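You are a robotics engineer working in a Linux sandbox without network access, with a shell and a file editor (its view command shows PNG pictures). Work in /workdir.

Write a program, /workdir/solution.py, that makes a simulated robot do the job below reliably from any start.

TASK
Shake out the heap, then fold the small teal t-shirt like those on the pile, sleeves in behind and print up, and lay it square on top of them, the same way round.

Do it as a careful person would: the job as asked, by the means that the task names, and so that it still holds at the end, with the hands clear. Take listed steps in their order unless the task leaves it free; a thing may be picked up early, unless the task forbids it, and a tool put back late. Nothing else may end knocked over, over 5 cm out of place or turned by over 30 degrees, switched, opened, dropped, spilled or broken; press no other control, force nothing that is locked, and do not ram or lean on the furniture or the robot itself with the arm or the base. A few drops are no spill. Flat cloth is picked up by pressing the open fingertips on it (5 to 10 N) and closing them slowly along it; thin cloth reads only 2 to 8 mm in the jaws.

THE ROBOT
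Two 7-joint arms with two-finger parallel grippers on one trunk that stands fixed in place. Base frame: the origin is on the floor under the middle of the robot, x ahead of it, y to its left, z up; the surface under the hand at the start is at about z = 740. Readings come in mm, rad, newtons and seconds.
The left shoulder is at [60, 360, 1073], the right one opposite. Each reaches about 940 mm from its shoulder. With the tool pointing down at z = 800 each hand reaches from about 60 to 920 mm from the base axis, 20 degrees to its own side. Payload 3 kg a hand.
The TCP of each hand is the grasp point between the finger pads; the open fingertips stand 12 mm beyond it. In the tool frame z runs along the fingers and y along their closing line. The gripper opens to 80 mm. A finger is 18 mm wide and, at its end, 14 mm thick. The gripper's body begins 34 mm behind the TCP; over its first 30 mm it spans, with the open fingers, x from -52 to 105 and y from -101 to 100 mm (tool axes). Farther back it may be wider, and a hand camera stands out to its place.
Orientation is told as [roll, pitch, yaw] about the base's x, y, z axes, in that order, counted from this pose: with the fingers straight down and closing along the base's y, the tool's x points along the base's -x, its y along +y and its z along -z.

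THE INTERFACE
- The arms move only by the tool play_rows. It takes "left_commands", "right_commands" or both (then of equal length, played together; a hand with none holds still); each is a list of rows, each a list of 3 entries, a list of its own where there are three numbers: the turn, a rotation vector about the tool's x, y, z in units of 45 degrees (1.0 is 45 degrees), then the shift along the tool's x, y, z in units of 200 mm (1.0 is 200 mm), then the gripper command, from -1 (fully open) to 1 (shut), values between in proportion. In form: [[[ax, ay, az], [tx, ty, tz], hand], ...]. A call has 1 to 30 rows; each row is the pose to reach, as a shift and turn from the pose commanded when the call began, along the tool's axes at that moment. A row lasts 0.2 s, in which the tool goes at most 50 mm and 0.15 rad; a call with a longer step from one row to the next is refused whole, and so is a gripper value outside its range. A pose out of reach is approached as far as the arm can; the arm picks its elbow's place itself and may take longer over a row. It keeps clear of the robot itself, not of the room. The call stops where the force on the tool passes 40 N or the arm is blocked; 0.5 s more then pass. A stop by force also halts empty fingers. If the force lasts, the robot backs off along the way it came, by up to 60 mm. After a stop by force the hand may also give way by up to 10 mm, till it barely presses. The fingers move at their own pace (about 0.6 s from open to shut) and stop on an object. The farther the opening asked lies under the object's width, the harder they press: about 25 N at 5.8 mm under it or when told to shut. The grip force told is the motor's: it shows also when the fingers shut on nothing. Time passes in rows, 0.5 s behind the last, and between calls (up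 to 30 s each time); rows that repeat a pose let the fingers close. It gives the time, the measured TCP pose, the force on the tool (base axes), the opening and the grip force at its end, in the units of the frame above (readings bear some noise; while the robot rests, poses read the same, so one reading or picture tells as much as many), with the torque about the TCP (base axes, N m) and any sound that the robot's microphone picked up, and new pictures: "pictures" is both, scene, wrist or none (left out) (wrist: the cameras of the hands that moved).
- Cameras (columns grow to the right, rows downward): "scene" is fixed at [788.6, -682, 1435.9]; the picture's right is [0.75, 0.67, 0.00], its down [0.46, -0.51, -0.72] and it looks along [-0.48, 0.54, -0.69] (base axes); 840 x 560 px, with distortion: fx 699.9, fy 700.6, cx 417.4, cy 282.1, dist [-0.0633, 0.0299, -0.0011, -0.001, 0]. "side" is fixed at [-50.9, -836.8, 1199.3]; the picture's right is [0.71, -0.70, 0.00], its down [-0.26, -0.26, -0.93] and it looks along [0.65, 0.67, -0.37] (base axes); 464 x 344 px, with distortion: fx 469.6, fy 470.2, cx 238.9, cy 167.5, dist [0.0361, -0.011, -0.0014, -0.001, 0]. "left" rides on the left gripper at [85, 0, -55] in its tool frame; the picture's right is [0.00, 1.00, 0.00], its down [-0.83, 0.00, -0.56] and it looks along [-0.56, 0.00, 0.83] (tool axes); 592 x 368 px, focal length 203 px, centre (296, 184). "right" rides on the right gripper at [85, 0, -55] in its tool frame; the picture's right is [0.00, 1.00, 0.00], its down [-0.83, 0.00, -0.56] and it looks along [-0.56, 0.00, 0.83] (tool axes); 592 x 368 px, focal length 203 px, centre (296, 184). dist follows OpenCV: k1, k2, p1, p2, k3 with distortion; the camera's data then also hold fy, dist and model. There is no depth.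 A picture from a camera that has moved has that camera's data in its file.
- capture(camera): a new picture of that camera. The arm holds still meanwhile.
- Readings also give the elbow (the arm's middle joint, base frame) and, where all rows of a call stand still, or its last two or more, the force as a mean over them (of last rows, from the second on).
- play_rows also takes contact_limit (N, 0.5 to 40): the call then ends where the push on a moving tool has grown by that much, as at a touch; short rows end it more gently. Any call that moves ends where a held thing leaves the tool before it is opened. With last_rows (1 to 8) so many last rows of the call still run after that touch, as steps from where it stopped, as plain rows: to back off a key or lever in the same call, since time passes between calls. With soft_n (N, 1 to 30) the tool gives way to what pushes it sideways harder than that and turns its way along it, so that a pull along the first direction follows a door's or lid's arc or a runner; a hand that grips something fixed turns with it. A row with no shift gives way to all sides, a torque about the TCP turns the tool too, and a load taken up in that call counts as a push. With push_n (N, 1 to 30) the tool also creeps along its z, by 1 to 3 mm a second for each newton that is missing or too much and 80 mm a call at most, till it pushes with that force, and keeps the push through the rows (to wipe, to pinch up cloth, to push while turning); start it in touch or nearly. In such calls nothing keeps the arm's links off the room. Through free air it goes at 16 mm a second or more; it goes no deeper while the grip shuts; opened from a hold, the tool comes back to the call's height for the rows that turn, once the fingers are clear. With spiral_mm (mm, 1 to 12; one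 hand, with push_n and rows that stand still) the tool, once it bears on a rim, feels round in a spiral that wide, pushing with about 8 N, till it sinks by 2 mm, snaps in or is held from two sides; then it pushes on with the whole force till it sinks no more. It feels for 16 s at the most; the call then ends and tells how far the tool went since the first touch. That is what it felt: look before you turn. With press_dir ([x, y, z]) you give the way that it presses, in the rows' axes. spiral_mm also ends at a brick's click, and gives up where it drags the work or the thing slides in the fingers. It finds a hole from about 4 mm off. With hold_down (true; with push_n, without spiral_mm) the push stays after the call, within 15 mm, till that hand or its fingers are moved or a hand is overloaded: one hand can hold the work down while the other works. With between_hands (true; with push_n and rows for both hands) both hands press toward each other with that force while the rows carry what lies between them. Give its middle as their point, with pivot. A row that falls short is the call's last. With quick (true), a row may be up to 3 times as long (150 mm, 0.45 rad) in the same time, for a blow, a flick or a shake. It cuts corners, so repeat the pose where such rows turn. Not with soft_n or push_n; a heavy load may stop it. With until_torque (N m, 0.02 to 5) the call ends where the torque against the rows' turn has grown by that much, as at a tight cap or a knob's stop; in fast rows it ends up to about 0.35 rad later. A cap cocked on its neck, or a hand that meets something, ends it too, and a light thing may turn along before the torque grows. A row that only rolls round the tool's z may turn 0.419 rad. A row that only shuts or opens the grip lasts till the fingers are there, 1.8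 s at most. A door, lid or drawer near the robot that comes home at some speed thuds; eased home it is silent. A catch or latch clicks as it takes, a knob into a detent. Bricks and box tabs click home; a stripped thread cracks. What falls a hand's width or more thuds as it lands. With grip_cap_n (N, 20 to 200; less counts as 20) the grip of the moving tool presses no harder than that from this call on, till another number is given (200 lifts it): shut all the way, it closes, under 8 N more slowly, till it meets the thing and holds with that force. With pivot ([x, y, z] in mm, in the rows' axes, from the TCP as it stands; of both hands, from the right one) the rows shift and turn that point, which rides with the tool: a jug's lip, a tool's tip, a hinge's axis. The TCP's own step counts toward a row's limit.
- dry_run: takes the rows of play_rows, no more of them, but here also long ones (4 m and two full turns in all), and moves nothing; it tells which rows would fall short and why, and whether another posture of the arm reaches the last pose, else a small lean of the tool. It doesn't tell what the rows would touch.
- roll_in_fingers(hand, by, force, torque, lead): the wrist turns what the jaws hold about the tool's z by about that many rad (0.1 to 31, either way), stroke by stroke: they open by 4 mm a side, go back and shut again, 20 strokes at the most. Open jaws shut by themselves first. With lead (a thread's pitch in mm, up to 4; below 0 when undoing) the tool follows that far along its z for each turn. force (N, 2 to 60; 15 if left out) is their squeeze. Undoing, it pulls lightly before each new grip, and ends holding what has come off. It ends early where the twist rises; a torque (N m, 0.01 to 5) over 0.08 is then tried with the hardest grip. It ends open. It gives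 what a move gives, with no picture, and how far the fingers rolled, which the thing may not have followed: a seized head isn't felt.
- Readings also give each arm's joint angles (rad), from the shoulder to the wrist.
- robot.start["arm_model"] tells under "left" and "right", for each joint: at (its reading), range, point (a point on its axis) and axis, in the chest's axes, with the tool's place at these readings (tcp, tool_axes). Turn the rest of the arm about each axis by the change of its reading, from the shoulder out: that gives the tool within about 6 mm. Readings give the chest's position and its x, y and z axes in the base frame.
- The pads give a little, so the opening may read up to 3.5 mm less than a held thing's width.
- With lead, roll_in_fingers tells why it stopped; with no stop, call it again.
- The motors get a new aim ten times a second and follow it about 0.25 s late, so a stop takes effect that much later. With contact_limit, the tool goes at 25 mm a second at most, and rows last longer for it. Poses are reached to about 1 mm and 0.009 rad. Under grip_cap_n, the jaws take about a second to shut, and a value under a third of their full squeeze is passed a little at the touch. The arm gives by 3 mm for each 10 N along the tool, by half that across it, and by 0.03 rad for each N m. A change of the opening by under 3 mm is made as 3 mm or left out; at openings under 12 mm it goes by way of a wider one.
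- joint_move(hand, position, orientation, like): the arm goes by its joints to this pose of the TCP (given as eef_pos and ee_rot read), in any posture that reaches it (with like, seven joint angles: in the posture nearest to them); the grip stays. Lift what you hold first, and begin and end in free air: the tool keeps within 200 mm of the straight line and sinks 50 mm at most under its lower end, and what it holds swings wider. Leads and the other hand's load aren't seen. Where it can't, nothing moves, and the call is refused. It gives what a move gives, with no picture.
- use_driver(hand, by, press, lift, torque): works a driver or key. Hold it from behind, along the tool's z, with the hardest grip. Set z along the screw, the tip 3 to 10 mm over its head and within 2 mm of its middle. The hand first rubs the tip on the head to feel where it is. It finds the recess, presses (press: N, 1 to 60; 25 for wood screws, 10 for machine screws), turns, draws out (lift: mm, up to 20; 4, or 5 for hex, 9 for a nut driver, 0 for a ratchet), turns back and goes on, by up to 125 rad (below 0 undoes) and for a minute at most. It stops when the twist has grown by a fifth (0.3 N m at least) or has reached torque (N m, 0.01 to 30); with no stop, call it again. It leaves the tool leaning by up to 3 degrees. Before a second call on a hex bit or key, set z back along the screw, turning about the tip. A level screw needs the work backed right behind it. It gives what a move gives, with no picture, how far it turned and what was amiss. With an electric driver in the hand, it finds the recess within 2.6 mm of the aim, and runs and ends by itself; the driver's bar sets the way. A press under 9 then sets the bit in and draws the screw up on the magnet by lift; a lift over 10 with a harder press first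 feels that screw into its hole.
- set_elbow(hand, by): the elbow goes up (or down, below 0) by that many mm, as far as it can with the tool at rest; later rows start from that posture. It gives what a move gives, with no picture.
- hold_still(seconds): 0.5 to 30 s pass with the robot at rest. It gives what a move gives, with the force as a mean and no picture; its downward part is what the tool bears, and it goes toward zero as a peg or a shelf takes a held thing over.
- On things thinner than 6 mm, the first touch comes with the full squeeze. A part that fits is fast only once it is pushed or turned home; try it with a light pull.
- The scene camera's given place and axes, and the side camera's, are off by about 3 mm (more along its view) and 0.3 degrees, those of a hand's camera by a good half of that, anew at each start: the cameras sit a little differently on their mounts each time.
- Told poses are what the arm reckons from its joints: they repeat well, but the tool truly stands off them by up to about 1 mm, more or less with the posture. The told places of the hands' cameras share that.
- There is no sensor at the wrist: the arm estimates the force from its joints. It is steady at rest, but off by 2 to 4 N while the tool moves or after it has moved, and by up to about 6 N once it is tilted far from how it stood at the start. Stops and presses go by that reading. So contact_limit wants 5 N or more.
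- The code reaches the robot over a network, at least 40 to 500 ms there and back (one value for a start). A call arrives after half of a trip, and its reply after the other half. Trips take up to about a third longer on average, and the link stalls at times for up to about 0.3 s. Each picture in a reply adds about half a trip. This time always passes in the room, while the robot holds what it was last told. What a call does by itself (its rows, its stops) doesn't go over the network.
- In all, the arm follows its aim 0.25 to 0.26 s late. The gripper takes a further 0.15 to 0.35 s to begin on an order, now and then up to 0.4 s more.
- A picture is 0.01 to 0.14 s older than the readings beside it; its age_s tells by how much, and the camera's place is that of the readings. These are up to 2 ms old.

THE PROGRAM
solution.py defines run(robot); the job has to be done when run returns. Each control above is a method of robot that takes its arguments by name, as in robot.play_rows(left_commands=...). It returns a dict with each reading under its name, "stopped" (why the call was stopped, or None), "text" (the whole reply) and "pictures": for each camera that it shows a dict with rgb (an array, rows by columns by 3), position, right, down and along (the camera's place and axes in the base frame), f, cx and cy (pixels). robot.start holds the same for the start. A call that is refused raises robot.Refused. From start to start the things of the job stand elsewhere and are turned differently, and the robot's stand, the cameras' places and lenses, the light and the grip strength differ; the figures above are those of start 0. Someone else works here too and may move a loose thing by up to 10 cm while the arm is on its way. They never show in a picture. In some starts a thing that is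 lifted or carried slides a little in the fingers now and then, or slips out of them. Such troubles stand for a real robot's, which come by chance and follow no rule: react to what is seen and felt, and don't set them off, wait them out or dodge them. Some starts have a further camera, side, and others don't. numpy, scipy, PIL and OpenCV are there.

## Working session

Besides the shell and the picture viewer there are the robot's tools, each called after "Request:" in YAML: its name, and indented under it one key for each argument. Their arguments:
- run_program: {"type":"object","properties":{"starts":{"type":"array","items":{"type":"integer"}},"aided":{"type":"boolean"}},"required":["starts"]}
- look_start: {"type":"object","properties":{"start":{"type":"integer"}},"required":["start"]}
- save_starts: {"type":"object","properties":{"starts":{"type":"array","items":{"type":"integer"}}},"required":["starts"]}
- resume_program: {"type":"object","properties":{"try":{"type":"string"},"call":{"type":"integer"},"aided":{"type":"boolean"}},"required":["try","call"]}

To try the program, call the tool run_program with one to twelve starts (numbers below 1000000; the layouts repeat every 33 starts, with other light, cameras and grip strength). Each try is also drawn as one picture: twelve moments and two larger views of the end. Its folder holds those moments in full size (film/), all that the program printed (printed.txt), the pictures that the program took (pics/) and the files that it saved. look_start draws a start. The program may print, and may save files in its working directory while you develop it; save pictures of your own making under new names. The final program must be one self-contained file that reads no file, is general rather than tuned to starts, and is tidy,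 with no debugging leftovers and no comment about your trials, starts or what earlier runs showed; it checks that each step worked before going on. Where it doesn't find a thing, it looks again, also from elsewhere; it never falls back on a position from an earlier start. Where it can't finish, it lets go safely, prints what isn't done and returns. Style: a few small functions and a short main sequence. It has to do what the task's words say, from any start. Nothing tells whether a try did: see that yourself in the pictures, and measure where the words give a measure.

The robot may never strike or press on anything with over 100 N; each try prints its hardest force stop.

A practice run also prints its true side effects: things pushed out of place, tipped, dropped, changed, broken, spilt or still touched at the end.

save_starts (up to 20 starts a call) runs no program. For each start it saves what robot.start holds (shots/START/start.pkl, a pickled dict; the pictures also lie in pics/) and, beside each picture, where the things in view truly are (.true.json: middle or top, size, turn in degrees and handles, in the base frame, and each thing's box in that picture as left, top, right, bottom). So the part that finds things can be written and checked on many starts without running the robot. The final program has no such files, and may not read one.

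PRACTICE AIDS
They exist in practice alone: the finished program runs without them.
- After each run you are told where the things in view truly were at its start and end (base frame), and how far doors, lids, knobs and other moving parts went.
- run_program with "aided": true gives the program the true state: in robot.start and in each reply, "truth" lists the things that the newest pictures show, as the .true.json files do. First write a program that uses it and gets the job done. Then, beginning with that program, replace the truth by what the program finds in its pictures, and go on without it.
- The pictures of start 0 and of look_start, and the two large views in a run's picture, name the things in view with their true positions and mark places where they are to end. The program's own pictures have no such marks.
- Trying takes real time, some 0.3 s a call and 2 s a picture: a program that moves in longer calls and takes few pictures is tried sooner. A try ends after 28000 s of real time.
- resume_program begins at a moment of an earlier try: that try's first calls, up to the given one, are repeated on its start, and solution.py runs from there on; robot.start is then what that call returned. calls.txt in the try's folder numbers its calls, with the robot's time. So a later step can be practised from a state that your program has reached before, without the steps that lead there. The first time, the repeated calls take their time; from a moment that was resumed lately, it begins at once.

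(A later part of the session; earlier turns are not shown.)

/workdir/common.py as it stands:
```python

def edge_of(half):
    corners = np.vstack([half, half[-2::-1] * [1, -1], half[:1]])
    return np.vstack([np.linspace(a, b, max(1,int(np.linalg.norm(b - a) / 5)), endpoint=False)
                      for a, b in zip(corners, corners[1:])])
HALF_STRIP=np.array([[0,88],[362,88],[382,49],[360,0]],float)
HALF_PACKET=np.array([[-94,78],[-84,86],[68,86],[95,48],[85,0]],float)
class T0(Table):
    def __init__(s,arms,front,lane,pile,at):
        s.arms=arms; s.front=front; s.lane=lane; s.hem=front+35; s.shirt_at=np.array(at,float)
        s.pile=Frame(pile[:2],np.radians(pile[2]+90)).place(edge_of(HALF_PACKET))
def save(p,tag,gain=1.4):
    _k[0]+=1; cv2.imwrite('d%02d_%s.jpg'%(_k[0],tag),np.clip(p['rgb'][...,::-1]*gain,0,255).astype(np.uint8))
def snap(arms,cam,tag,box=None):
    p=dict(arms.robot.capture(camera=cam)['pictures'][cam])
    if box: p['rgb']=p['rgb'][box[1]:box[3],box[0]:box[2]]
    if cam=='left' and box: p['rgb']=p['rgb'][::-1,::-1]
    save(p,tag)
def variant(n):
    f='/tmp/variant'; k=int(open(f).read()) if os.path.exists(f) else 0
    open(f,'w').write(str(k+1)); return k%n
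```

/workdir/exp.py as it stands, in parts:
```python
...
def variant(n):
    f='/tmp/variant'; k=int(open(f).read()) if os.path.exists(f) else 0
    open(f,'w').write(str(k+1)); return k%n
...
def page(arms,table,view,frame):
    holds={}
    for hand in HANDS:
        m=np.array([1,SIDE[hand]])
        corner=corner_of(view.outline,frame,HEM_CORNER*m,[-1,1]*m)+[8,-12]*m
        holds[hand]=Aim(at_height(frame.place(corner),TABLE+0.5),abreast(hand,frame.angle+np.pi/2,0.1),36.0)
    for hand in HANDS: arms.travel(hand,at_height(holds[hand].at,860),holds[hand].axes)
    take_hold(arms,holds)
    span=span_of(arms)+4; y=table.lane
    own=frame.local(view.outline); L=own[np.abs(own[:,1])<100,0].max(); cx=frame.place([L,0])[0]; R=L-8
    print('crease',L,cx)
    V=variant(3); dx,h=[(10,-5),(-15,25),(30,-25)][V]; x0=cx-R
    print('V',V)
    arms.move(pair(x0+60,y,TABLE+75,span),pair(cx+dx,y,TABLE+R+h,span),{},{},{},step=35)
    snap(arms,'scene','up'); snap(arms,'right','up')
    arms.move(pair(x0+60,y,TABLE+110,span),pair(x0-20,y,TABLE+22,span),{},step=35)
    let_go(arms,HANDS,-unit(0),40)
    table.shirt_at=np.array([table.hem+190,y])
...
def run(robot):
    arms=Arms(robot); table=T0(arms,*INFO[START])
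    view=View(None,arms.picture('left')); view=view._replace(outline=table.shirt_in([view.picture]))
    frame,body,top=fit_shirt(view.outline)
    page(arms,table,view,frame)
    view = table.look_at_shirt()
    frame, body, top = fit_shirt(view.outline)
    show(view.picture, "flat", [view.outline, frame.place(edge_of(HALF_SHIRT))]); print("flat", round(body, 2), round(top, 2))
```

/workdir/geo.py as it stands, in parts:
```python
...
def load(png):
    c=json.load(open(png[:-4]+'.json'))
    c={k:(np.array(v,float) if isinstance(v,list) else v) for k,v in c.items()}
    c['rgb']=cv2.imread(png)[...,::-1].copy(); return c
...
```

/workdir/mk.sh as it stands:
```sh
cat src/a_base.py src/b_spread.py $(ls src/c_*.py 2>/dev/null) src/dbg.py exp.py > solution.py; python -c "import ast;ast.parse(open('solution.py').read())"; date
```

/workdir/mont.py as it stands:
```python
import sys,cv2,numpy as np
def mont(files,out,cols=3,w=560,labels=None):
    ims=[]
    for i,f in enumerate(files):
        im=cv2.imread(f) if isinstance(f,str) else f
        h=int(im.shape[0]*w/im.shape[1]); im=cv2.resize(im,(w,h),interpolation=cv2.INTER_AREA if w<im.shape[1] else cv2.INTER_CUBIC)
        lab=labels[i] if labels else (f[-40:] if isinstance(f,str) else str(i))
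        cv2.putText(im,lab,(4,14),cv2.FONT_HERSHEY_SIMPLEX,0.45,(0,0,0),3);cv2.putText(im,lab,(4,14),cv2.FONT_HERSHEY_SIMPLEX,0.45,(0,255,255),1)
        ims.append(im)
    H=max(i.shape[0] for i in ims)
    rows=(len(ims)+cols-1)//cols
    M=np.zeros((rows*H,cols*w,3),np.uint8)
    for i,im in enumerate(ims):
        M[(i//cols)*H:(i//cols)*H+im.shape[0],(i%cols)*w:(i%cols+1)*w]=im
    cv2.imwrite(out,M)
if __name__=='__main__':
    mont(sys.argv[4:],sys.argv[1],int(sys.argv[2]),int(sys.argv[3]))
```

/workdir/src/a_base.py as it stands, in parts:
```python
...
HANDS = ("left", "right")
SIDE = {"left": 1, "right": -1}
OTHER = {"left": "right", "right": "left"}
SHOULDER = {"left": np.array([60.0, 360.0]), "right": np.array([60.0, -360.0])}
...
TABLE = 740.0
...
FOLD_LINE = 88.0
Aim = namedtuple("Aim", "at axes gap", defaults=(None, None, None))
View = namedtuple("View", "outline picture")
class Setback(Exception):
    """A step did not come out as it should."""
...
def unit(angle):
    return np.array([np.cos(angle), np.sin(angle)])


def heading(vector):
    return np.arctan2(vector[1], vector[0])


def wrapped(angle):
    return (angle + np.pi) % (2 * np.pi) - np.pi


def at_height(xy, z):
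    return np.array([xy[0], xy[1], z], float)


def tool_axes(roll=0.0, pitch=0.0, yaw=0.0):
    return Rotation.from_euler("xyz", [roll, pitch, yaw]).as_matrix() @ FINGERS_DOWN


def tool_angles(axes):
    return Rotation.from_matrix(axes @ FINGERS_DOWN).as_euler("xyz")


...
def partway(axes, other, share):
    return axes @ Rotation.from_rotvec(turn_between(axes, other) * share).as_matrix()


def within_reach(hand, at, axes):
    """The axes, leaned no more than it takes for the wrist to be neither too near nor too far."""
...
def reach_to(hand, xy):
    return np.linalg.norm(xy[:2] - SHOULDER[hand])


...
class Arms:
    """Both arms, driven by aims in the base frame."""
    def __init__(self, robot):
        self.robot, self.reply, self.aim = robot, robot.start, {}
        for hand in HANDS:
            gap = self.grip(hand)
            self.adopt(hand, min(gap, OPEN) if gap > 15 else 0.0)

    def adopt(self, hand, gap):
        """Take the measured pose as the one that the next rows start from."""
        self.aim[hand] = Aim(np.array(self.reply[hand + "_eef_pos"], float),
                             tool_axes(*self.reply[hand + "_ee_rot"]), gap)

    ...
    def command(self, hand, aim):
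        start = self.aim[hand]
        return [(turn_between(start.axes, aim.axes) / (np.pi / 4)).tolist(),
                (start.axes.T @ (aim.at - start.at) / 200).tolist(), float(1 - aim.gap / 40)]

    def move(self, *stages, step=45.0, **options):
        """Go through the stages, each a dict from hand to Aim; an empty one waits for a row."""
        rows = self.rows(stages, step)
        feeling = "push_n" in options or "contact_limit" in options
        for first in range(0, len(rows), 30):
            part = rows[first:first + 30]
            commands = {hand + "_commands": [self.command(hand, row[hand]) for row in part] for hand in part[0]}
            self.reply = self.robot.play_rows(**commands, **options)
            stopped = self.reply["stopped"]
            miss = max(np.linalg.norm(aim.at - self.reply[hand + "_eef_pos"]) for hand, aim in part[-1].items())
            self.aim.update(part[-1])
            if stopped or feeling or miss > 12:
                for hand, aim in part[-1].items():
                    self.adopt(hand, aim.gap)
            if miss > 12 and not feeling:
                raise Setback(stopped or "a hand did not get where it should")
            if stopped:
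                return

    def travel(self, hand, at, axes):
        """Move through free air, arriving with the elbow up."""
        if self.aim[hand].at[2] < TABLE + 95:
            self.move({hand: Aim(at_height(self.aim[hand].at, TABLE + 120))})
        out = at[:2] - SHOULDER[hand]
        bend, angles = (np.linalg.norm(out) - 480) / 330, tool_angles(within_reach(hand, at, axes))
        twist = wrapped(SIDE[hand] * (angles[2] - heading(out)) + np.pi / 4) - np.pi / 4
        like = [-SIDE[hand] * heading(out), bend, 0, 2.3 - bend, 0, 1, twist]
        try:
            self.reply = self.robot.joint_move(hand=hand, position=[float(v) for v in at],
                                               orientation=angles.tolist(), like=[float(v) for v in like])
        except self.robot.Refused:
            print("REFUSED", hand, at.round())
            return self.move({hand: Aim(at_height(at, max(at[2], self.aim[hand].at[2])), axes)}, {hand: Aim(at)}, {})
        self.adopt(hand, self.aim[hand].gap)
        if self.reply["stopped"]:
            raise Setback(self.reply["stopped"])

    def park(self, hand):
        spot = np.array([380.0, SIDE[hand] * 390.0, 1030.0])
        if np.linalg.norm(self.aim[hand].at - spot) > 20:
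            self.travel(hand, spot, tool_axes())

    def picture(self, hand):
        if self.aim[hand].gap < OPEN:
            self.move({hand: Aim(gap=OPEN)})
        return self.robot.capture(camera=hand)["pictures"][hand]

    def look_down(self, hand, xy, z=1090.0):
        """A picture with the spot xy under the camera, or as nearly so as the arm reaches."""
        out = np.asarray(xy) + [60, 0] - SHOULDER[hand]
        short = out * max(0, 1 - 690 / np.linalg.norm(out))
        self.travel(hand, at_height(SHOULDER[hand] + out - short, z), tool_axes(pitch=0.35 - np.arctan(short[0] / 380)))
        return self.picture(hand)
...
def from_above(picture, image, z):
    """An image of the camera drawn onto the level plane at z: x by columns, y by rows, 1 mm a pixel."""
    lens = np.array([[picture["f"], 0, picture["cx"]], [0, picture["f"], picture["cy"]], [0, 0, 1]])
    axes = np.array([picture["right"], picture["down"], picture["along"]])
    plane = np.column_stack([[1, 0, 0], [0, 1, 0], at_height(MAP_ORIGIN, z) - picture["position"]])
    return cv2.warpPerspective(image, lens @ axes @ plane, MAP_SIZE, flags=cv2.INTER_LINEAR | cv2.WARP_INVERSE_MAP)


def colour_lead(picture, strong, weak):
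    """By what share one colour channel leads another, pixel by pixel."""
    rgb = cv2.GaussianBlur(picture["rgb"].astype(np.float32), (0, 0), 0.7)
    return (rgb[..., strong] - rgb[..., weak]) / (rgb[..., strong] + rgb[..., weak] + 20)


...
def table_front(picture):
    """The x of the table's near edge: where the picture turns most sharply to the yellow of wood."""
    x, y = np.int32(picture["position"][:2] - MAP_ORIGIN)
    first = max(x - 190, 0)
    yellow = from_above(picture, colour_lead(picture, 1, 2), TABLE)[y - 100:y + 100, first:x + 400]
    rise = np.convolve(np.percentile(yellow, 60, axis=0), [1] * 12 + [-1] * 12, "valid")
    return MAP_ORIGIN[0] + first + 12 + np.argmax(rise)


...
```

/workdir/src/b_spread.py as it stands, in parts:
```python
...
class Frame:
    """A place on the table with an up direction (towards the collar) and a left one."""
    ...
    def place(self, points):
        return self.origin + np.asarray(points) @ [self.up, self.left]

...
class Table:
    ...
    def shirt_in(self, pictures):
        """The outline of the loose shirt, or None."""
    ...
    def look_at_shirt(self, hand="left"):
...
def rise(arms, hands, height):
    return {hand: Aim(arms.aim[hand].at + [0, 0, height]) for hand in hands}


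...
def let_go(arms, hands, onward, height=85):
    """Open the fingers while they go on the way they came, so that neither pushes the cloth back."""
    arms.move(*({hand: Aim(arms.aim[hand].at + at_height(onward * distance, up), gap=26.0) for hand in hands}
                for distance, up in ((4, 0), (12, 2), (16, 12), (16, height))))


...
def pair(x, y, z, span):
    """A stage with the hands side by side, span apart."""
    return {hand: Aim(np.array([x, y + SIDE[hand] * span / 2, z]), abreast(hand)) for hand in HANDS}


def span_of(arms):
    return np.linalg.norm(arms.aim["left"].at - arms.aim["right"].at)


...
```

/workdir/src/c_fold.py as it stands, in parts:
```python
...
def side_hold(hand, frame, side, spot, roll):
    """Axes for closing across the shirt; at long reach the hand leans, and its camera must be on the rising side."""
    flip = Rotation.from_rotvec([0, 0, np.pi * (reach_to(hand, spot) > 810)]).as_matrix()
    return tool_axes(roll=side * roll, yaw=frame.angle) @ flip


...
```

Request:
resume_program:
  try: "039_start0"
  call: 25

```text
start 0: the program ran to its end; ended at 75 s after 17 calls; force stops 0; side effects: none; picture: runs/061_start0/film.png
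truly, at the start (base frame, mm): small teal t-shirt middle [437.0, -487.0, 774.0], its own corners (two of the hem, then the upper outer ends) [[535.0, -458.0, 743.0], [443.0, -452.0, 741.0], [370.0, -413.0, 744.0], [468.0, -584.0, 741.0]], the middle of its top edge [341.0, -525.0, 751.0], 23% lying open; folded teal t-shirt middle [430.0, -768.0, 774.0], turned -86.0 degrees; folded teal t-shirt middle [436.0, -762.0, 754.0], turned -89.0 degrees; shirt board middle [435.0, -764.0, 742.0], turned -88.0 degrees; wooden greeting tag middle [774.0, 65.0, 769.0], turned -90.0 degrees
truly, at the end (base frame, mm): small teal t-shirt middle [444.0, -134.0, 746.0], its own corners (two of the hem, then the upper outer ends) [[259.0, -264.0, 748.0], [251.0, 5.0, 753.0], [535.0, 84.0, 747.0], [534.0, -352.0, 749.0]], the middle of its top edge [570.0, -124.0, 742.0], 88% lying open
grip {'left': 2.9, 'right': 2.6}
crease 261.7734242228764 540.6333483447938
V 2
flat 1.0 0.17
```

```bash
cd /workdir && python mont.py tmp/a.png 3 480 runs/059_*/d*.jpg runs/06[01]_*/d*.jpg
```

```text
(no output)
```

View /workdir/tmp/a.png

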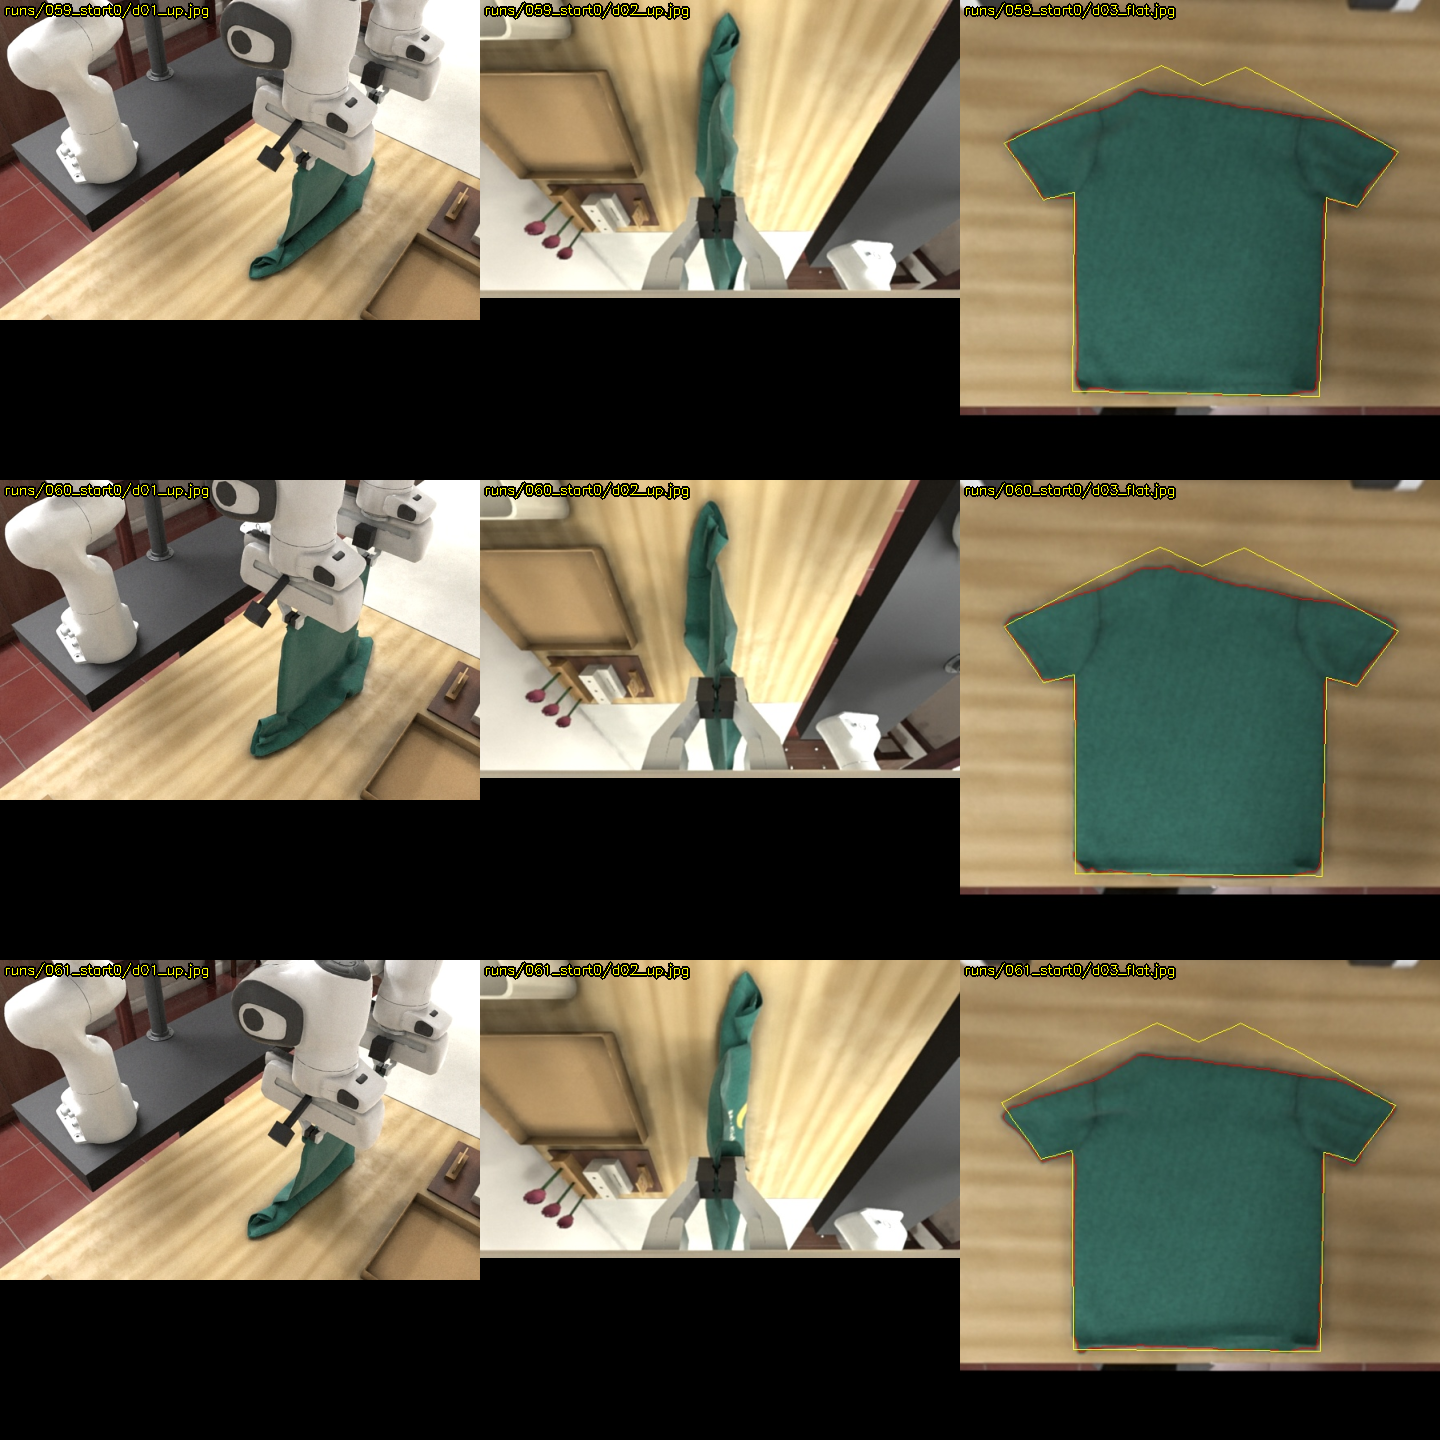

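```bash
cd /workdir && sed -i 's/\[(10,-5),(-15,25),(30,-25)\]/[(-15,55),(-15,80),(-60,55)]/' exp.py; echo 0 > /tmp/variant; sh mk.sh
```

```text
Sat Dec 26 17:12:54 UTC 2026
```

Request:
resume_program:
  try: "039_start0"
  call: 25

```text
start 0: the program ran to its end; ended at 75 s after 17 calls; force stops 0; side effects: none; picture: runs/062_start0/film.png
truly, at the start (base frame, mm): small teal t-shirt middle [437.0, -487.0, 774.0], its own corners (two of the hem, then the upper outer ends) [[535.0, -458.0, 743.0], [443.0, -452.0, 741.0], [370.0, -413.0, 744.0], [468.0, -584.0, 741.0]], the middle of its top edge [341.0, -525.0, 751.0], 23% lying open; folded teal t-shirt middle [430.0, -768.0, 774.0], turned -86.0 degrees; folded teal t-shirt middle [436.0, -762.0, 754.0], turned -89.0 degrees; shirt board middle [435.0, -764.0, 742.0], turned -88.0 degrees; wooden greeting tag middle [774.0, 65.0, 769.0], turned -90.0 degrees
truly, at the end (base frame, mm): small teal t-shirt middle [431.0, -133.0, 747.0], its own corners (two of the hem, then the upper outer ends) [[254.0, -265.0, 742.0], [250.0, 2.0, 754.0], [514.0, 69.0, 744.0], [508.0, -342.0, 741.0]], the middle of its top edge [569.0, -133.0, 742.0], 84% lying open
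grip {'left': 2.9, 'right': 2.6}
crease 261.7734242228764 540.6333483447938
V 0
flat 1.0 0.12
```

Request:
resume_program:
  try: "039_start0"
  call: 25

```text
start 0: the program ran to its end; ended at 75 s after 17 calls; force stops 0; side effects: none; picture: runs/063_start0/film.png
truly, at the start (base frame, mm): small teal t-shirt middle [437.0, -487.0, 774.0], its own corners (two of the hem, then the upper outer ends) [[535.0, -458.0, 743.0], [443.0, -452.0, 741.0], [370.0, -413.0, 744.0], [468.0, -584.0, 741.0]], the middle of its top edge [341.0, -525.0, 751.0], 23% lying open; folded teal t-shirt middle [430.0, -768.0, 774.0], turned -86.0 degrees; folded teal t-shirt middle [436.0, -762.0, 754.0], turned -89.0 degrees; shirt board middle [435.0, -764.0, 742.0], turned -88.0 degrees; wooden greeting tag middle [774.0, 65.0, 769.0], turned -90.0 degrees
truly, at the end (base frame, mm): small teal t-shirt middle [431.0, -132.0, 747.0], its own corners (two of the hem, then the upper outer ends) [[260.0, -273.0, 742.0], [254.0, -3.0, 742.0], [489.0, 27.0, 741.0], [486.0, -291.0, 741.0]], the middle of its top edge [568.0, -118.0, 742.0], 81% lying open
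grip {'left': 2.9, 'right': 2.6}
crease 261.7734242228764 540.6333483447938
V 1
flat 1.0 0.0
```

Request:
resume_program:
  try: "039_start0"
  call: 25

```text
start 0: the program ran to its end; ended at 75 s after 17 calls; force stops 0; side effects: none; picture: runs/064_start0/film.png
truly, at the start (base frame, mm): small teal t-shirt middle [437.0, -487.0, 774.0], its own corners (two of the hem, then the upper outer ends) [[535.0, -458.0, 743.0], [443.0, -452.0, 741.0], [370.0, -413.0, 744.0], [468.0, -584.0, 741.0]], the middle of its top edge [341.0, -525.0, 751.0], 23% lying open; folded teal t-shirt middle [430.0, -768.0, 774.0], turned -86.0 degrees; folded teal t-shirt middle [436.0, -762.0, 754.0], turned -89.0 degrees; shirt board middle [435.0, -764.0, 742.0], turned -88.0 degrees; wooden greeting tag middle [774.0, 65.0, 769.0], turned -90.0 degrees
truly, at the end (base frame, mm): small teal t-shirt middle [410.0, -132.0, 747.0], its own corners (two of the hem, then the upper outer ends) [[255.0, -268.0, 742.0], [257.0, -4.0, 750.0], [459.0, 63.0, 743.0], [485.0, -335.0, 743.0]], the middle of its top edge [540.0, -121.0, 742.0], 76% lying open
grip {'left': 2.9, 'right': 2.6}
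crease 261.7734242228764 540.6333483447938
V 2
flat 0.97 0.0
```

```bash
cd /workdir && python mont.py tmp/a.png 6 320 runs/06[234]_*/d0[13]*.jpg
```

```text
(no output)
```

View /workdir/tmp/a.png

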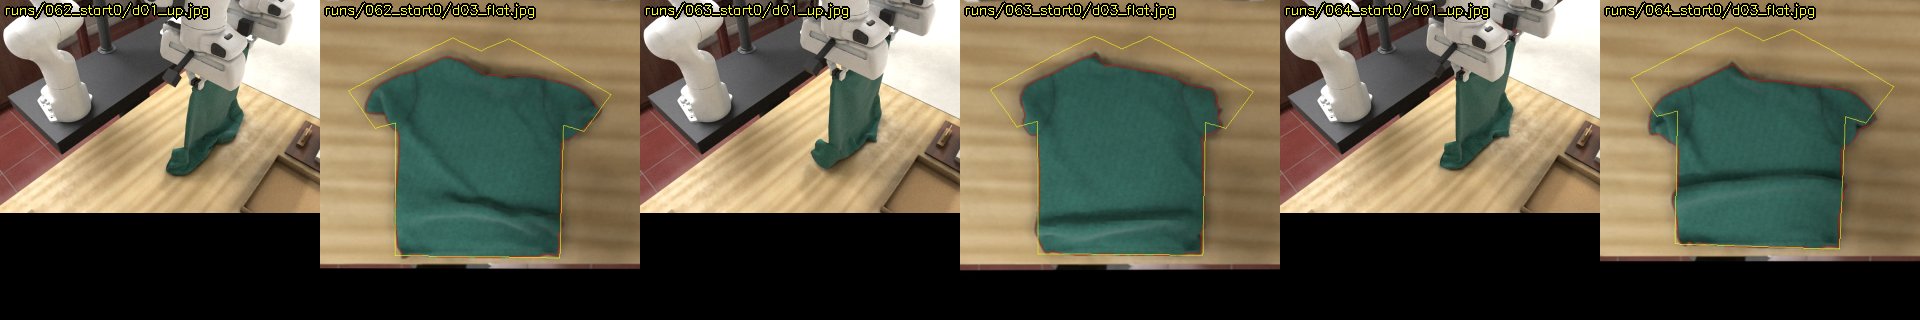

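```bash
cd /workdir && sed -n 17,23p runs/039_start0/calls.txt; sed -n 19,24p runs/039_start2/calls.txt; python - <<'E'
s=open('exp.py').read()
a=s.index("    V=variant(3)"); b=s.index("    let_go(arms,HANDS,-unit(0),40)")
s=s[:a]+'''    V=variant(2); dx,h=[(0,12),(10,-8)][V]; x0=cx-R
    print('V',V)
    arms.move(pair(x0+60,y,TABLE+75,span),pair(cx+dx,y,TABLE+R+h,span),{},{},{},step=35)
    arms.move(pair(x0+60,y,TABLE+95,span),pair(x0-20,y,TABLE+30,span),pair(table.hem+8,y,TABLE+22,span),{},step=35)
'''+s[b:]
s=s.replace("    view=View(None,arms.picture('left')); view=view._replace(outline=table.shirt_in([view.picture]))\n","""    span=span_of(arms); y=table.lane
    arms.move(pair(table.front + 140, y, TABLE + 297, span), {}, pair(table.front + 400, y, TABLE + 26, span), {}, step=40)
    let_go(arms, HANDS, unit(0))
    table.shirt_at = np.array([table.front + 290, y])
    view=table.look_at_shirt()
""")
open('exp.py','w').write(s)
E
echo 0 > /tmp/variant; sh mk.sh
```

```text
17 23.2 s play_rows
18 27.3 s play_rows
19 31.1 s play_rows
20 32.8 s play_rows
21 37.1 s play_rows
22 38.6 s play_rows
23 41.0 s joint_move
19 27.4 s play_rows
20 31.4 s play_rows
21 35.3 s play_rows
22 37.1 s play_rows
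23 40.6 s play_rows
24 42.4 s play_rows
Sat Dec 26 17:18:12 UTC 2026
```

Request:
resume_program:
  try: "039_start0"
  call: 20

```text
start 0: the program ran to its end; ended at 73 s after 19 calls; force stops 0; side effects: none; picture: runs/065_start0/film.png
truly, at the start (base frame, mm): small teal t-shirt middle [437.0, -487.0, 774.0], its own corners (two of the hem, then the upper outer ends) [[535.0, -458.0, 743.0], [443.0, -452.0, 741.0], [370.0, -413.0, 744.0], [468.0, -584.0, 741.0]], the middle of its top edge [341.0, -525.0, 751.0], 23% lying open; folded teal t-shirt middle [430.0, -768.0, 774.0], turned -86.0 degrees; folded teal t-shirt middle [436.0, -762.0, 754.0], turned -89.0 degrees; shirt board middle [435.0, -764.0, 742.0], turned -88.0 degrees; wooden greeting tag middle [774.0, 65.0, 769.0], turned -90.0 degrees
truly, at the end (base frame, mm): small teal t-shirt middle [446.0, -126.0, 744.0], its own corners (two of the hem, then the upper outer ends) [[252.0, -272.0, 749.0], [256.0, -5.0, 747.0], [543.0, 97.0, 749.0], [538.0, -341.0, 749.0]], the middle of its top edge [621.0, -121.0, 742.0], 96% lying open
grip {'left': 2.9, 'right': 3.1}
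crease 257.92114575532867 654.4117716583512
V 0
flat 0.87 1.0
```

Request:
resume_program:
  try: "039_start0"
  call: 20

```text
start 0: the program ran to its end; ended at 73 s after 19 calls; force stops 0; side effects: none; picture: runs/066_start0/film.png
truly, at the start (base frame, mm): small teal t-shirt middle [437.0, -487.0, 774.0], its own corners (two of the hem, then the upper outer ends) [[535.0, -458.0, 743.0], [443.0, -452.0, 741.0], [370.0, -413.0, 744.0], [468.0, -584.0, 741.0]], the middle of its top edge [341.0, -525.0, 751.0], 23% lying open; folded teal t-shirt middle [430.0, -768.0, 774.0], turned -86.0 degrees; folded teal t-shirt middle [436.0, -762.0, 754.0], turned -89.0 degrees; shirt board middle [435.0, -764.0, 742.0], turned -88.0 degrees; wooden greeting tag middle [774.0, 65.0, 769.0], turned -90.0 degrees
truly, at the end (base frame, mm): small teal t-shirt middle [447.0, -127.0, 743.0], its own corners (two of the hem, then the upper outer ends) [[254.0, -273.0, 749.0], [257.0, -6.0, 743.0], [541.0, 97.0, 746.0], [540.0, -341.0, 749.0]], the middle of its top edge [623.0, -122.0, 742.0], 97% lying open
grip {'left': 3.4, 'right': 3.1}
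crease 258.35583560453586 654.9636852786125
V 1
flat 0.99 1.0
```

Request:
resume_program:
  try: "039_start2"
  call: 22

```text
start 2: the program ran to its end; ended at 80 s after 19 calls; force stops 0; side effects: none; picture: runs/067_start2/film.png
truly, at the start (base frame, mm): small teal t-shirt middle [627.0, -49.0, 774.0], its own corners (two of the hem, then the upper outer ends) [[723.0, -16.0, 743.0], [631.0, -14.0, 741.0], [557.0, 23.0, 744.0], [661.0, -145.0, 741.0]], the middle of its top edge [532.0, -90.0, 751.0], 23% lying open; folded teal t-shirt middle [575.0, -331.0, 774.0], turned -109.0 degrees; folded teal t-shirt middle [579.0, -328.0, 754.0], turned -111.0 degrees; shirt board middle [581.0, -329.0, 742.0], turned -110.0 degrees
truly, at the end (base frame, mm): small teal t-shirt middle [534.0, 97.0, 744.0], its own corners (two of the hem, then the upper outer ends) [[345.0, -44.0, 743.0], [362.0, 217.0, 743.0], [642.0, 317.0, 746.0], [612.0, -121.0, 748.0]], the middle of its top edge [709.0, 92.0, 742.0], 94% lying open; folded teal t-shirt middle [575.0, -331.0, 774.0], turned -109.0 degrees; folded teal t-shirt middle [579.0, -328.0, 754.0], turned -111.0 degrees; shirt board middle [581.0, -329.0, 742.0], turned -110.0 degrees
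grip {'left': 3.0, 'right': 3.7}
crease 251.88678785989043 744.5965909930354
V 0
flat 0.7 1.0
```

```bash
cd /workdir && python mont.py tmp/a.png 3 480 runs/06[567]_*/d*.jpg
```

```text
(no output)
```

View /workdir/tmp/a.png

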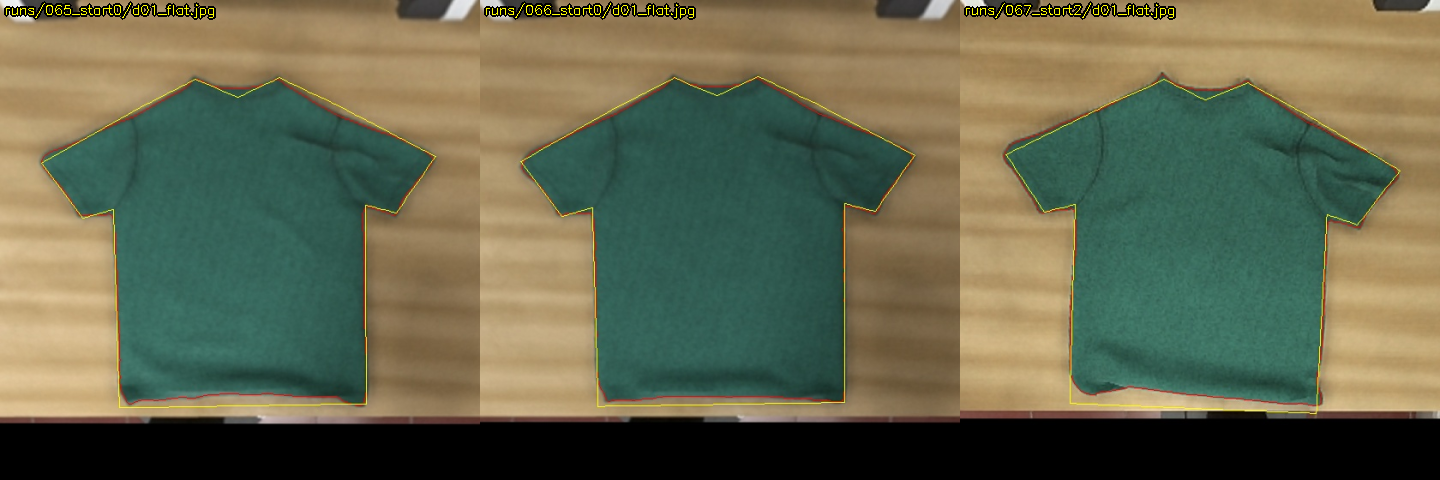

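```bash
cd /workdir && ls runs/056_start100/pics | head -12; python - <<'E'
import pickle,json,numpy as np
for s in range(33):
    d=pickle.load(open(f'/workdir/shots/{s}/start.pkl','rb'))
    print(s,np.round(d['right_eef_pos']),np.round(d['left_eef_pos']),end=' | ' if s%3<2 else '\n')
import glob
seen={}
for f in glob.glob('/workdir/shots/*/pics/*.true.json'):
    for x in json.load(open(f))['things']:
        if 'size' in x: seen[x['name']]=x['size']
print(seen)
E
python mont.py tmp/a.png 3 600 runs/056_start100/pics/003_left.png runs/056_start106/pics/003_left.png runs/056_start103/film/11*.png runs/056_start103/film/10*.png 2>&1 | tail -1
```

```text
000_left.json
000_left.png
000_right.json
000_right.png
000_scene.json
000_scene.png
000_side.json
000_side.png
003_left.json
003_left.png
007_right.json
007_right.png
0 [ 454. -528. 1058.] [ 484.   -9. 1075.] | 1 [ 583. -340. 1102.] [ 661.  151. 1006.] | 2 [ 575. -240. 1105.] [ 595.  157. 1011.]
3 [ 463. -229. 1084.] [ 658.  153. 1058.] | 4 [ 517. -441. 1090.] [ 637.  113. 1076.] | 5 [ 434. -471. 1077.] [ 618.   14. 1064.]
6 [ 594. -265. 1012.] [ 628.  212. 1021.] | 7 [ 478. -285. 1078.] [ 567.  248. 1014.] | 8 [ 427. -553. 1074.] [ 573.  -33. 1108.]
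9 [ 390. -401. 1078.] [ 485.  -11. 1093.] | 10 [ 596. -329. 1086.] [ 526.  141. 1042.] | 11 [ 550. -321. 1062.] [ 546.  209. 1066.]
12 [ 447. -301. 1010.] [ 639.  154. 1027.] | 13 [ 557. -248. 1025.] [ 588.  238. 1094.] | 14 [ 400. -379. 1082.] [ 606.   32. 1055.]
15 [ 390. -469. 1048.] [ 549.  -30. 1057.] | 16 [ 418. -300. 1039.] [ 409.   36. 1089.] | 17 [ 460. -337. 1046.] [ 634.   28. 1112.]
18 [ 494. -298. 1090.] [ 530.  143. 1015.] | 19 [ 483. -297. 1106.] [ 509.  124. 1102.] | 20 [ 514. -372. 1013.] [ 626.  212. 1088.]
21 [ 500. -210. 1064.] [ 532.  197. 1091.] | 22 [ 443. -290. 1004.] [ 605.  182. 1071.] | 23 [ 401. -345. 1040.] [ 408.   50. 1074.]
24 [ 420. -303. 1074.] [ 584.  128. 1067.] | 25 [ 410. -329. 1105.] [ 408.   45. 1110.] | 26 [ 374. -558. 1028.] [ 477.  -88. 1004.]
27 [ 553. -265. 1012.] [ 570.  110. 1061.] | 28 [ 554. -335. 1094.] [ 592.  147. 1060.] | 29 [ 536. -299. 1111.] [ 535.  129. 1039.]
30 [ 385. -444. 1113.] [ 484.  -31. 1041.] | 31 [ 417. -414. 1044.] [ 409.   40. 1068.] | 32 [ 600. -304. 1044.] [ 624.  188. 1044.]
{'folded teal t-shirt': [180.0, 199.0, 20.0], 'shirt board': [200.0, 240.0, 4.0], 'gift tray': [225.0, 275.0, 30.0], 'wooden greeting tag': [60.0, 3.0, 46.0], 'cream basket': [310.0, 240.0, 90.0], 'long-stemmed paper rose': [34.0, 34.0, 107.0], 'posy block': [130.0, 64.0, 40.0]}
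```

View /workdir/tmp/a.png

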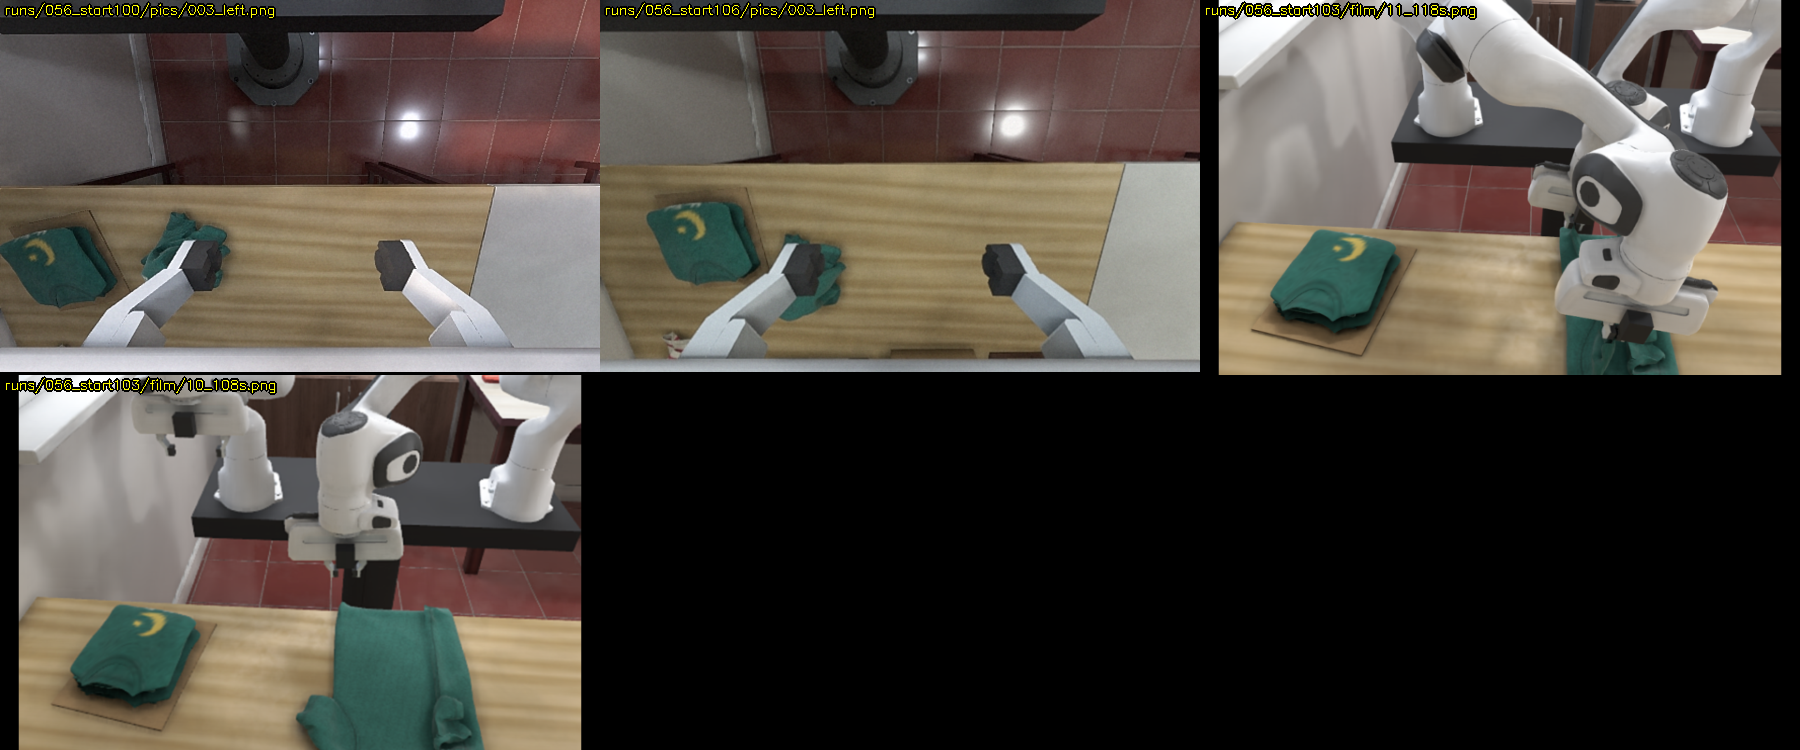

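```bash
cd /workdir && cat geo.py | head -30; python - <<'E'
s=open('src/a_base.py').read()
s=s.replace('''    yellow = from_above(picture, colour_lead(picture, 1, 2), TABLE)[y - 100:y + 100, first:x + 400]
''','''    rgb = picture["rgb"].astype(np.float32)
    yellow = from_above(picture, rgb[..., 1] - 0.8 * rgb[..., 2], TABLE)[y - 100:y + 100, first:x + 400]
''')
open('src/a_base.py','w').write(s)
E
cat > tmp/tf.py <<'E'
import glob,json,cv2,numpy as np
exec(open('src/a_base.py').read())
for d in sorted(glob.glob('runs/039_*')+glob.glob('runs/056_*')+glob.glob('runs/02[12]_*')):
    f=sorted(glob.glob(d+'/pics/00[1-9]_left.png'))
    if not f: continue
    p=json.load(open(f[0][:-3]+'json')); p['rgb']=cv2.imread(f[0])[...,::-1]
    for k in ('position','right','down','along'): p[k]=np.array(p[k])
    print(d[5:],table_front(p),end='; ')
E
python tmp/tf.py; sed -n 52,57p runs/056_start103/calls.txt
```

```text
import numpy as np, cv2
def project(cam,P):
    P=np.asarray(P,float); d=P-cam['position']
    x=d@cam['right']; y=d@cam['down']; z=d@cam['along']
    zz=np.where(z>1,z,np.nan)
    a=x/zz;b=y/zz
    k=cam.get('dist')
    if k is not None:
        r2=a*a+b*b; g=1+k[0]*r2+k[1]*r2**2+k[4]*r2**3
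        a,b=a*g+2*k[2]*a*b+k[3]*(r2+2*a*a), b*g+k[2]*(r2+2*b*b)+2*k[3]*a*b
    return np.stack([cam['cx']+cam['f']*a,cam['cy']+cam.get('fy',cam['f'])*b],-1)
def ortho(cam,x0,x1,y0,y1,z=740,s=1.0):
    # picture: up is +x, left is +y
    xs=np.arange(x1,x0,-s); ys=np.arange(y1,y0,-s)
    X,Y=np.meshgrid(xs,ys,indexing='ij')
    uv=np.nan_to_num(project(cam,np.stack([X,Y,np.full_like(X,z)],-1)),nan=-10).astype(np.float32)
    return cv2.remap(cam['rgb'],uv[...,0],uv[...,1],cv2.INTER_CUBIC)
import json
def load(png):
    c=json.load(open(png[:-4]+'.json'))
    c={k:(np.array(v,float) if isinstance(v,list) else v) for k,v in c.items()}
    c['rgb']=cv2.imread(png)[...,::-1].copy(); return c
def gridded(cam,x0,x1,y0,y1,z=743,s=0.7,step=50,gain=1.0):
    o=ortho(cam,x0,x1,y0,y1,z,s)[...,::-1]; o=np.clip(o*gain,0,255).astype(np.uint8).copy()
    for x in range(int(np.ceil(x0/step))*step,int(x1),step):
        r=int((x1-x)/s); cv2.putText(o,str(x),(2,r+4),0,0.4,(0,0,255))
        for y in range(int(np.ceil(y0/step))*step,int(y1),step):
            cv2.circle(o,(int((y1-y)/s),r),1,(0,0,255),-1)
    for y in range(int(np.ceil(y0/step))*step,int(y1),step):
        cv2.putText(o,str(y),(int((y1-y)/s)-12,o.shape[0]-4),0,0.4,(0,0,255))
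021_start0 232.0; 021_start14 278.0; 021_start16 476.0; 021_start18 523.0; 021_start2 329.0; 021_start6 231.0; 022_start0 232.0; 022_start14 278.0; 022_start16 476.0; 022_start18 523.0; 022_start2 329.0; 022_start21 331.0; 039_start0 231.0; 039_start14 278.0; 039_start16 477.0; 039_start2 329.0; 039_start32 328.0; 039_start6 231.0; 056_start100 476.0; 056_start101 332.0; 056_start102 228.0; 056_start103 471.0; 056_start104 332.0; 056_start105 229.0; 056_start106 427.0; 056_start107 230.0; 056_start108 283.0; 056_start109 278.0; 056_start110 325.0; 056_start111 331.0; 52 104.7 s joint_move
53 107.6 s joint_move
54 110.9 s joint_move
55 112.9 s play_rows
56 114.3 s play_rows
57 117.9 s play_rows
```

```bash
cd /workdir && python - <<'E'
s=open('src/a_base.py').read()
a=s.index("    def travel(");b=s.index("    def picture(")
s=s[:a]+'''    def travel(self, hand, at, axes):
        """Move through free air, arriving with the elbow up."""
        now = self.aim[hand].at
        if now[2] < TABLE + 95:
            room = max(340 - reach_to(hand, now), 0) * unit(0)
            self.move({hand: Aim(at_height(now[:2] + room, TABLE + 120))})
        out = at[:2] - SHOULDER[hand]
        bend, angles = (np.linalg.norm(out) - 480) / 330, tool_angles(within_reach(hand, at, axes))
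        twist = wrapped(SIDE[hand] * (angles[2] - heading(out)) + np.pi / 4) - np.pi / 4
        like = [-SIDE[hand] * heading(out), bend, 0, 2.3 - bend, 0, 1, twist]
        try:
            self.reply = self.robot.joint_move(hand=hand, position=[float(v) for v in at],
                                               orientation=angles.tolist(), like=[float(v) for v in like])
        except self.robot.Refused as refusal:
            raise Setback(f"the {hand} hand cannot go where it should: {refusal}")
        self.adopt(hand, self.aim[hand].gap)
        if self.reply["stopped"]:
            raise Setback(self.reply["stopped"])

    def approach(self, aims, z=860.0):
        """Bring both hands over their aims, each from its own side."""
        for hand in sorted(aims, key=lambda hand: -self.aim[hand].at[2]):
            x, y = aims[hand].at[:2]
            wide = SIDE[hand] * max(SIDE[hand] * (y - self.lane), 210) + self.lane
            self.travel(hand, np.array([x, wide, z + 30]), aims[hand].axes)
        self.move({hand: Aim(at_height(aim.at, z), aim.axes) for hand, aim in aims.items()})

    def park(self, hand):
        spot = np.array([400.0, self.lane + SIDE[hand] * 430.0, 1030.0])
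        if np.linalg.norm(self.aim[hand].at - spot) > 20:
            self.travel(hand, spot, tool_axes())

'''+s[b:]
s=s.replace("        self.robot, self.reply, self.aim = robot, robot.start, {}\n","        self.robot, self.reply, self.aim = robot, robot.start, {}\n        self.lane = 0.0  # the y of the middle of the place where the shirt is worked on\n")
s=s.replace("if miss > 12 and not feeling:","if miss > 30 and not feeling:")
open('src/a_base.py','w').write(s)
E
cat common.py > exp.py; cat >> exp.py <<'E'
def dry(arms,goals,arch,lead):
    starts = dict(arms.aim)
    ways = {hand: goal.at - starts[hand].at for hand, goal in goals.items()}
    count = int(max(map(np.linalg.norm, ways.values())) / 40) + 4
    stages = [{hand: Aim(starts[hand].at + ways[hand] * (1 - np.cos(angle)) / 2
                         + [0, 0, arch * np.linalg.norm(ways[hand]) * np.sin(angle)],
                         partway(starts[hand].axes, goal.axes, angle / np.pi))
               for hand, goal in goals.items()} for angle in np.linspace(0, np.pi, count + 1)[1:]]
    rows=arms.rows(stages,45)
    o=arms.robot.r.dry_run(**{hand + "_commands": [arms.command(hand, row[hand]) for row in rows] for hand in rows[0]})
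    return o['text'].replace('\n',' ')[:230]
@guarded
def run(robot):
    arms=Arms(robot)
    arms.move({h:Aim(gap=40.) for h in HANDS},{},{},rise(arms,HANDS,30))
    arms.park('left'); arms.park('right')
    for hem,lane in ((495,0),(545,0),(455,120)):
      arms.lane=lane
      frame=Frame([hem,lane],0)
      for own in HANDS:
        side,other=SIDE[own],OTHER[own]
        sleeve,corner=[283,side*216],[17,side*135]
        far = other if reach_to(other, frame.place(sleeve)) < 790 else own
        def mk(roll,pitch):
            holds,goals={},{}
            for hand, start, gap, height in ((far, sleeve, 40.0, 32), (OTHER[far], corner, 34.0, 24)):
                flap = abs(start[1]) - FOLD_LINE
                end = frame.place([start[0], side * (FOLD_LINE + 6 - 0.86 * flap)])
                short = max(0.0, reach_to(hand, end) - 855)
                end += short * unit(heading(SHOULDER[hand] - end))
                holds[hand] = Aim(at_height(frame.place(start), TABLE + 0.5), side_hold(hand, frame, side, end, -0.06), gap)
                goals[hand] = Aim(at_height(end, TABLE + height + min(short, 12)), side_hold(hand, frame, side, end, 0.3) if hand==far else tool_axes(roll=side*roll,pitch=pitch))
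            return holds,goals
        holds,goals=mk(0.3,0)
        print('hem',hem,'lane',lane,own,'far',far)
        try:
            arms.approach(holds); arms.move({h:Aim(at_height(a.at,TABLE+32)) for h,a in holds.items()})
            for roll,pitch in ((0.3,0),(0.55,0),(0.3,-0.3)):
                print('   ',roll,pitch,dry(arms,mk(roll,pitch)[1],0.38,0))
        except Setback as e: print('  setback',e)
        arms.move({h:Aim(arms.aim[h].at+[0,SIDE[h]*60,30]) for h in HANDS})
        arms.park(far); arms.park(OTHER[far])
E
sh mk.sh
```

```text
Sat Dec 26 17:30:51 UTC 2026
```

Request:
resume_program:
  try: "056_start103"
  call: 56

```text
start 103: the program ran to its end; ended at 117 s after 2 calls; force stops 0; side effects: none; picture: runs/068_start103/film.png
truly, at the start (base frame, mm): small teal t-shirt middle [725.0, -239.0, 774.0], its own corners (two of the hem, then the upper outer ends) [[824.0, -214.0, 743.0], [732.0, -204.0, 741.0], [661.0, -163.0, 744.0], [753.0, -337.0, 741.0]], the middle of its top edge [628.0, -274.0, 751.0], 23% lying open; folded teal t-shirt middle [632.0, -472.0, 774.0], turned -98.0 degrees; folded teal t-shirt middle [637.0, -468.0, 754.0], turned -101.0 degrees; shirt board middle [638.0, -469.0, 742.0], turned -100.0 degrees
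truly, at the end (base frame, mm): small teal t-shirt middle [665.0, -8.0, 745.0], its own corners (two of the hem, then the upper outer ends) [[472.0, -117.0, 742.0], [480.0, 53.0, 748.0], [739.0, 64.0, 765.0], [745.0, -159.0, 741.0]], the middle of its top edge [838.0, 22.0, 742.0], 73% lying open; folded teal t-shirt middle [637.0, -468.0, 754.0], turned -101.0 degrees; shirt board middle [638.0, -469.0, 742.0], turned -100.0 degrees; folded teal t-shirt middle [632.0, -472.0, 774.0], turned -98.0 degrees; cream basket middle [1132.0, -245.0, 785.0], turned -90.0 degrees; gift tray middle [1122.0, 65.0, 755.0], turned -90.0 degrees
  [2] left hand out of reach, approached as far as the arm can row 1 (row 1: the arm would meet the other arm; short by 8.0 mm and 0.0 rad)
FAIL Setback('a hand did not get where it should') ['park', 'travel', 'move'] call 2
```

```bash
cd /workdir && python - <<'E'
s=open('exp.py').read()
s=s.replace("    arms.park('left'); arms.park('right')\n","    arms.move({h:Aim(arms.aim[h].at+[0,SIDE[h]*130,30]) for h in HANDS}); arms.park('right'); arms.park('left')\n")
s=s.replace("SIDE[h]*60,30","SIDE[h]*130,30")
open('exp.py','w').write(s)
E
sh mk.sh
```

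```text
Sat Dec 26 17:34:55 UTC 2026
```

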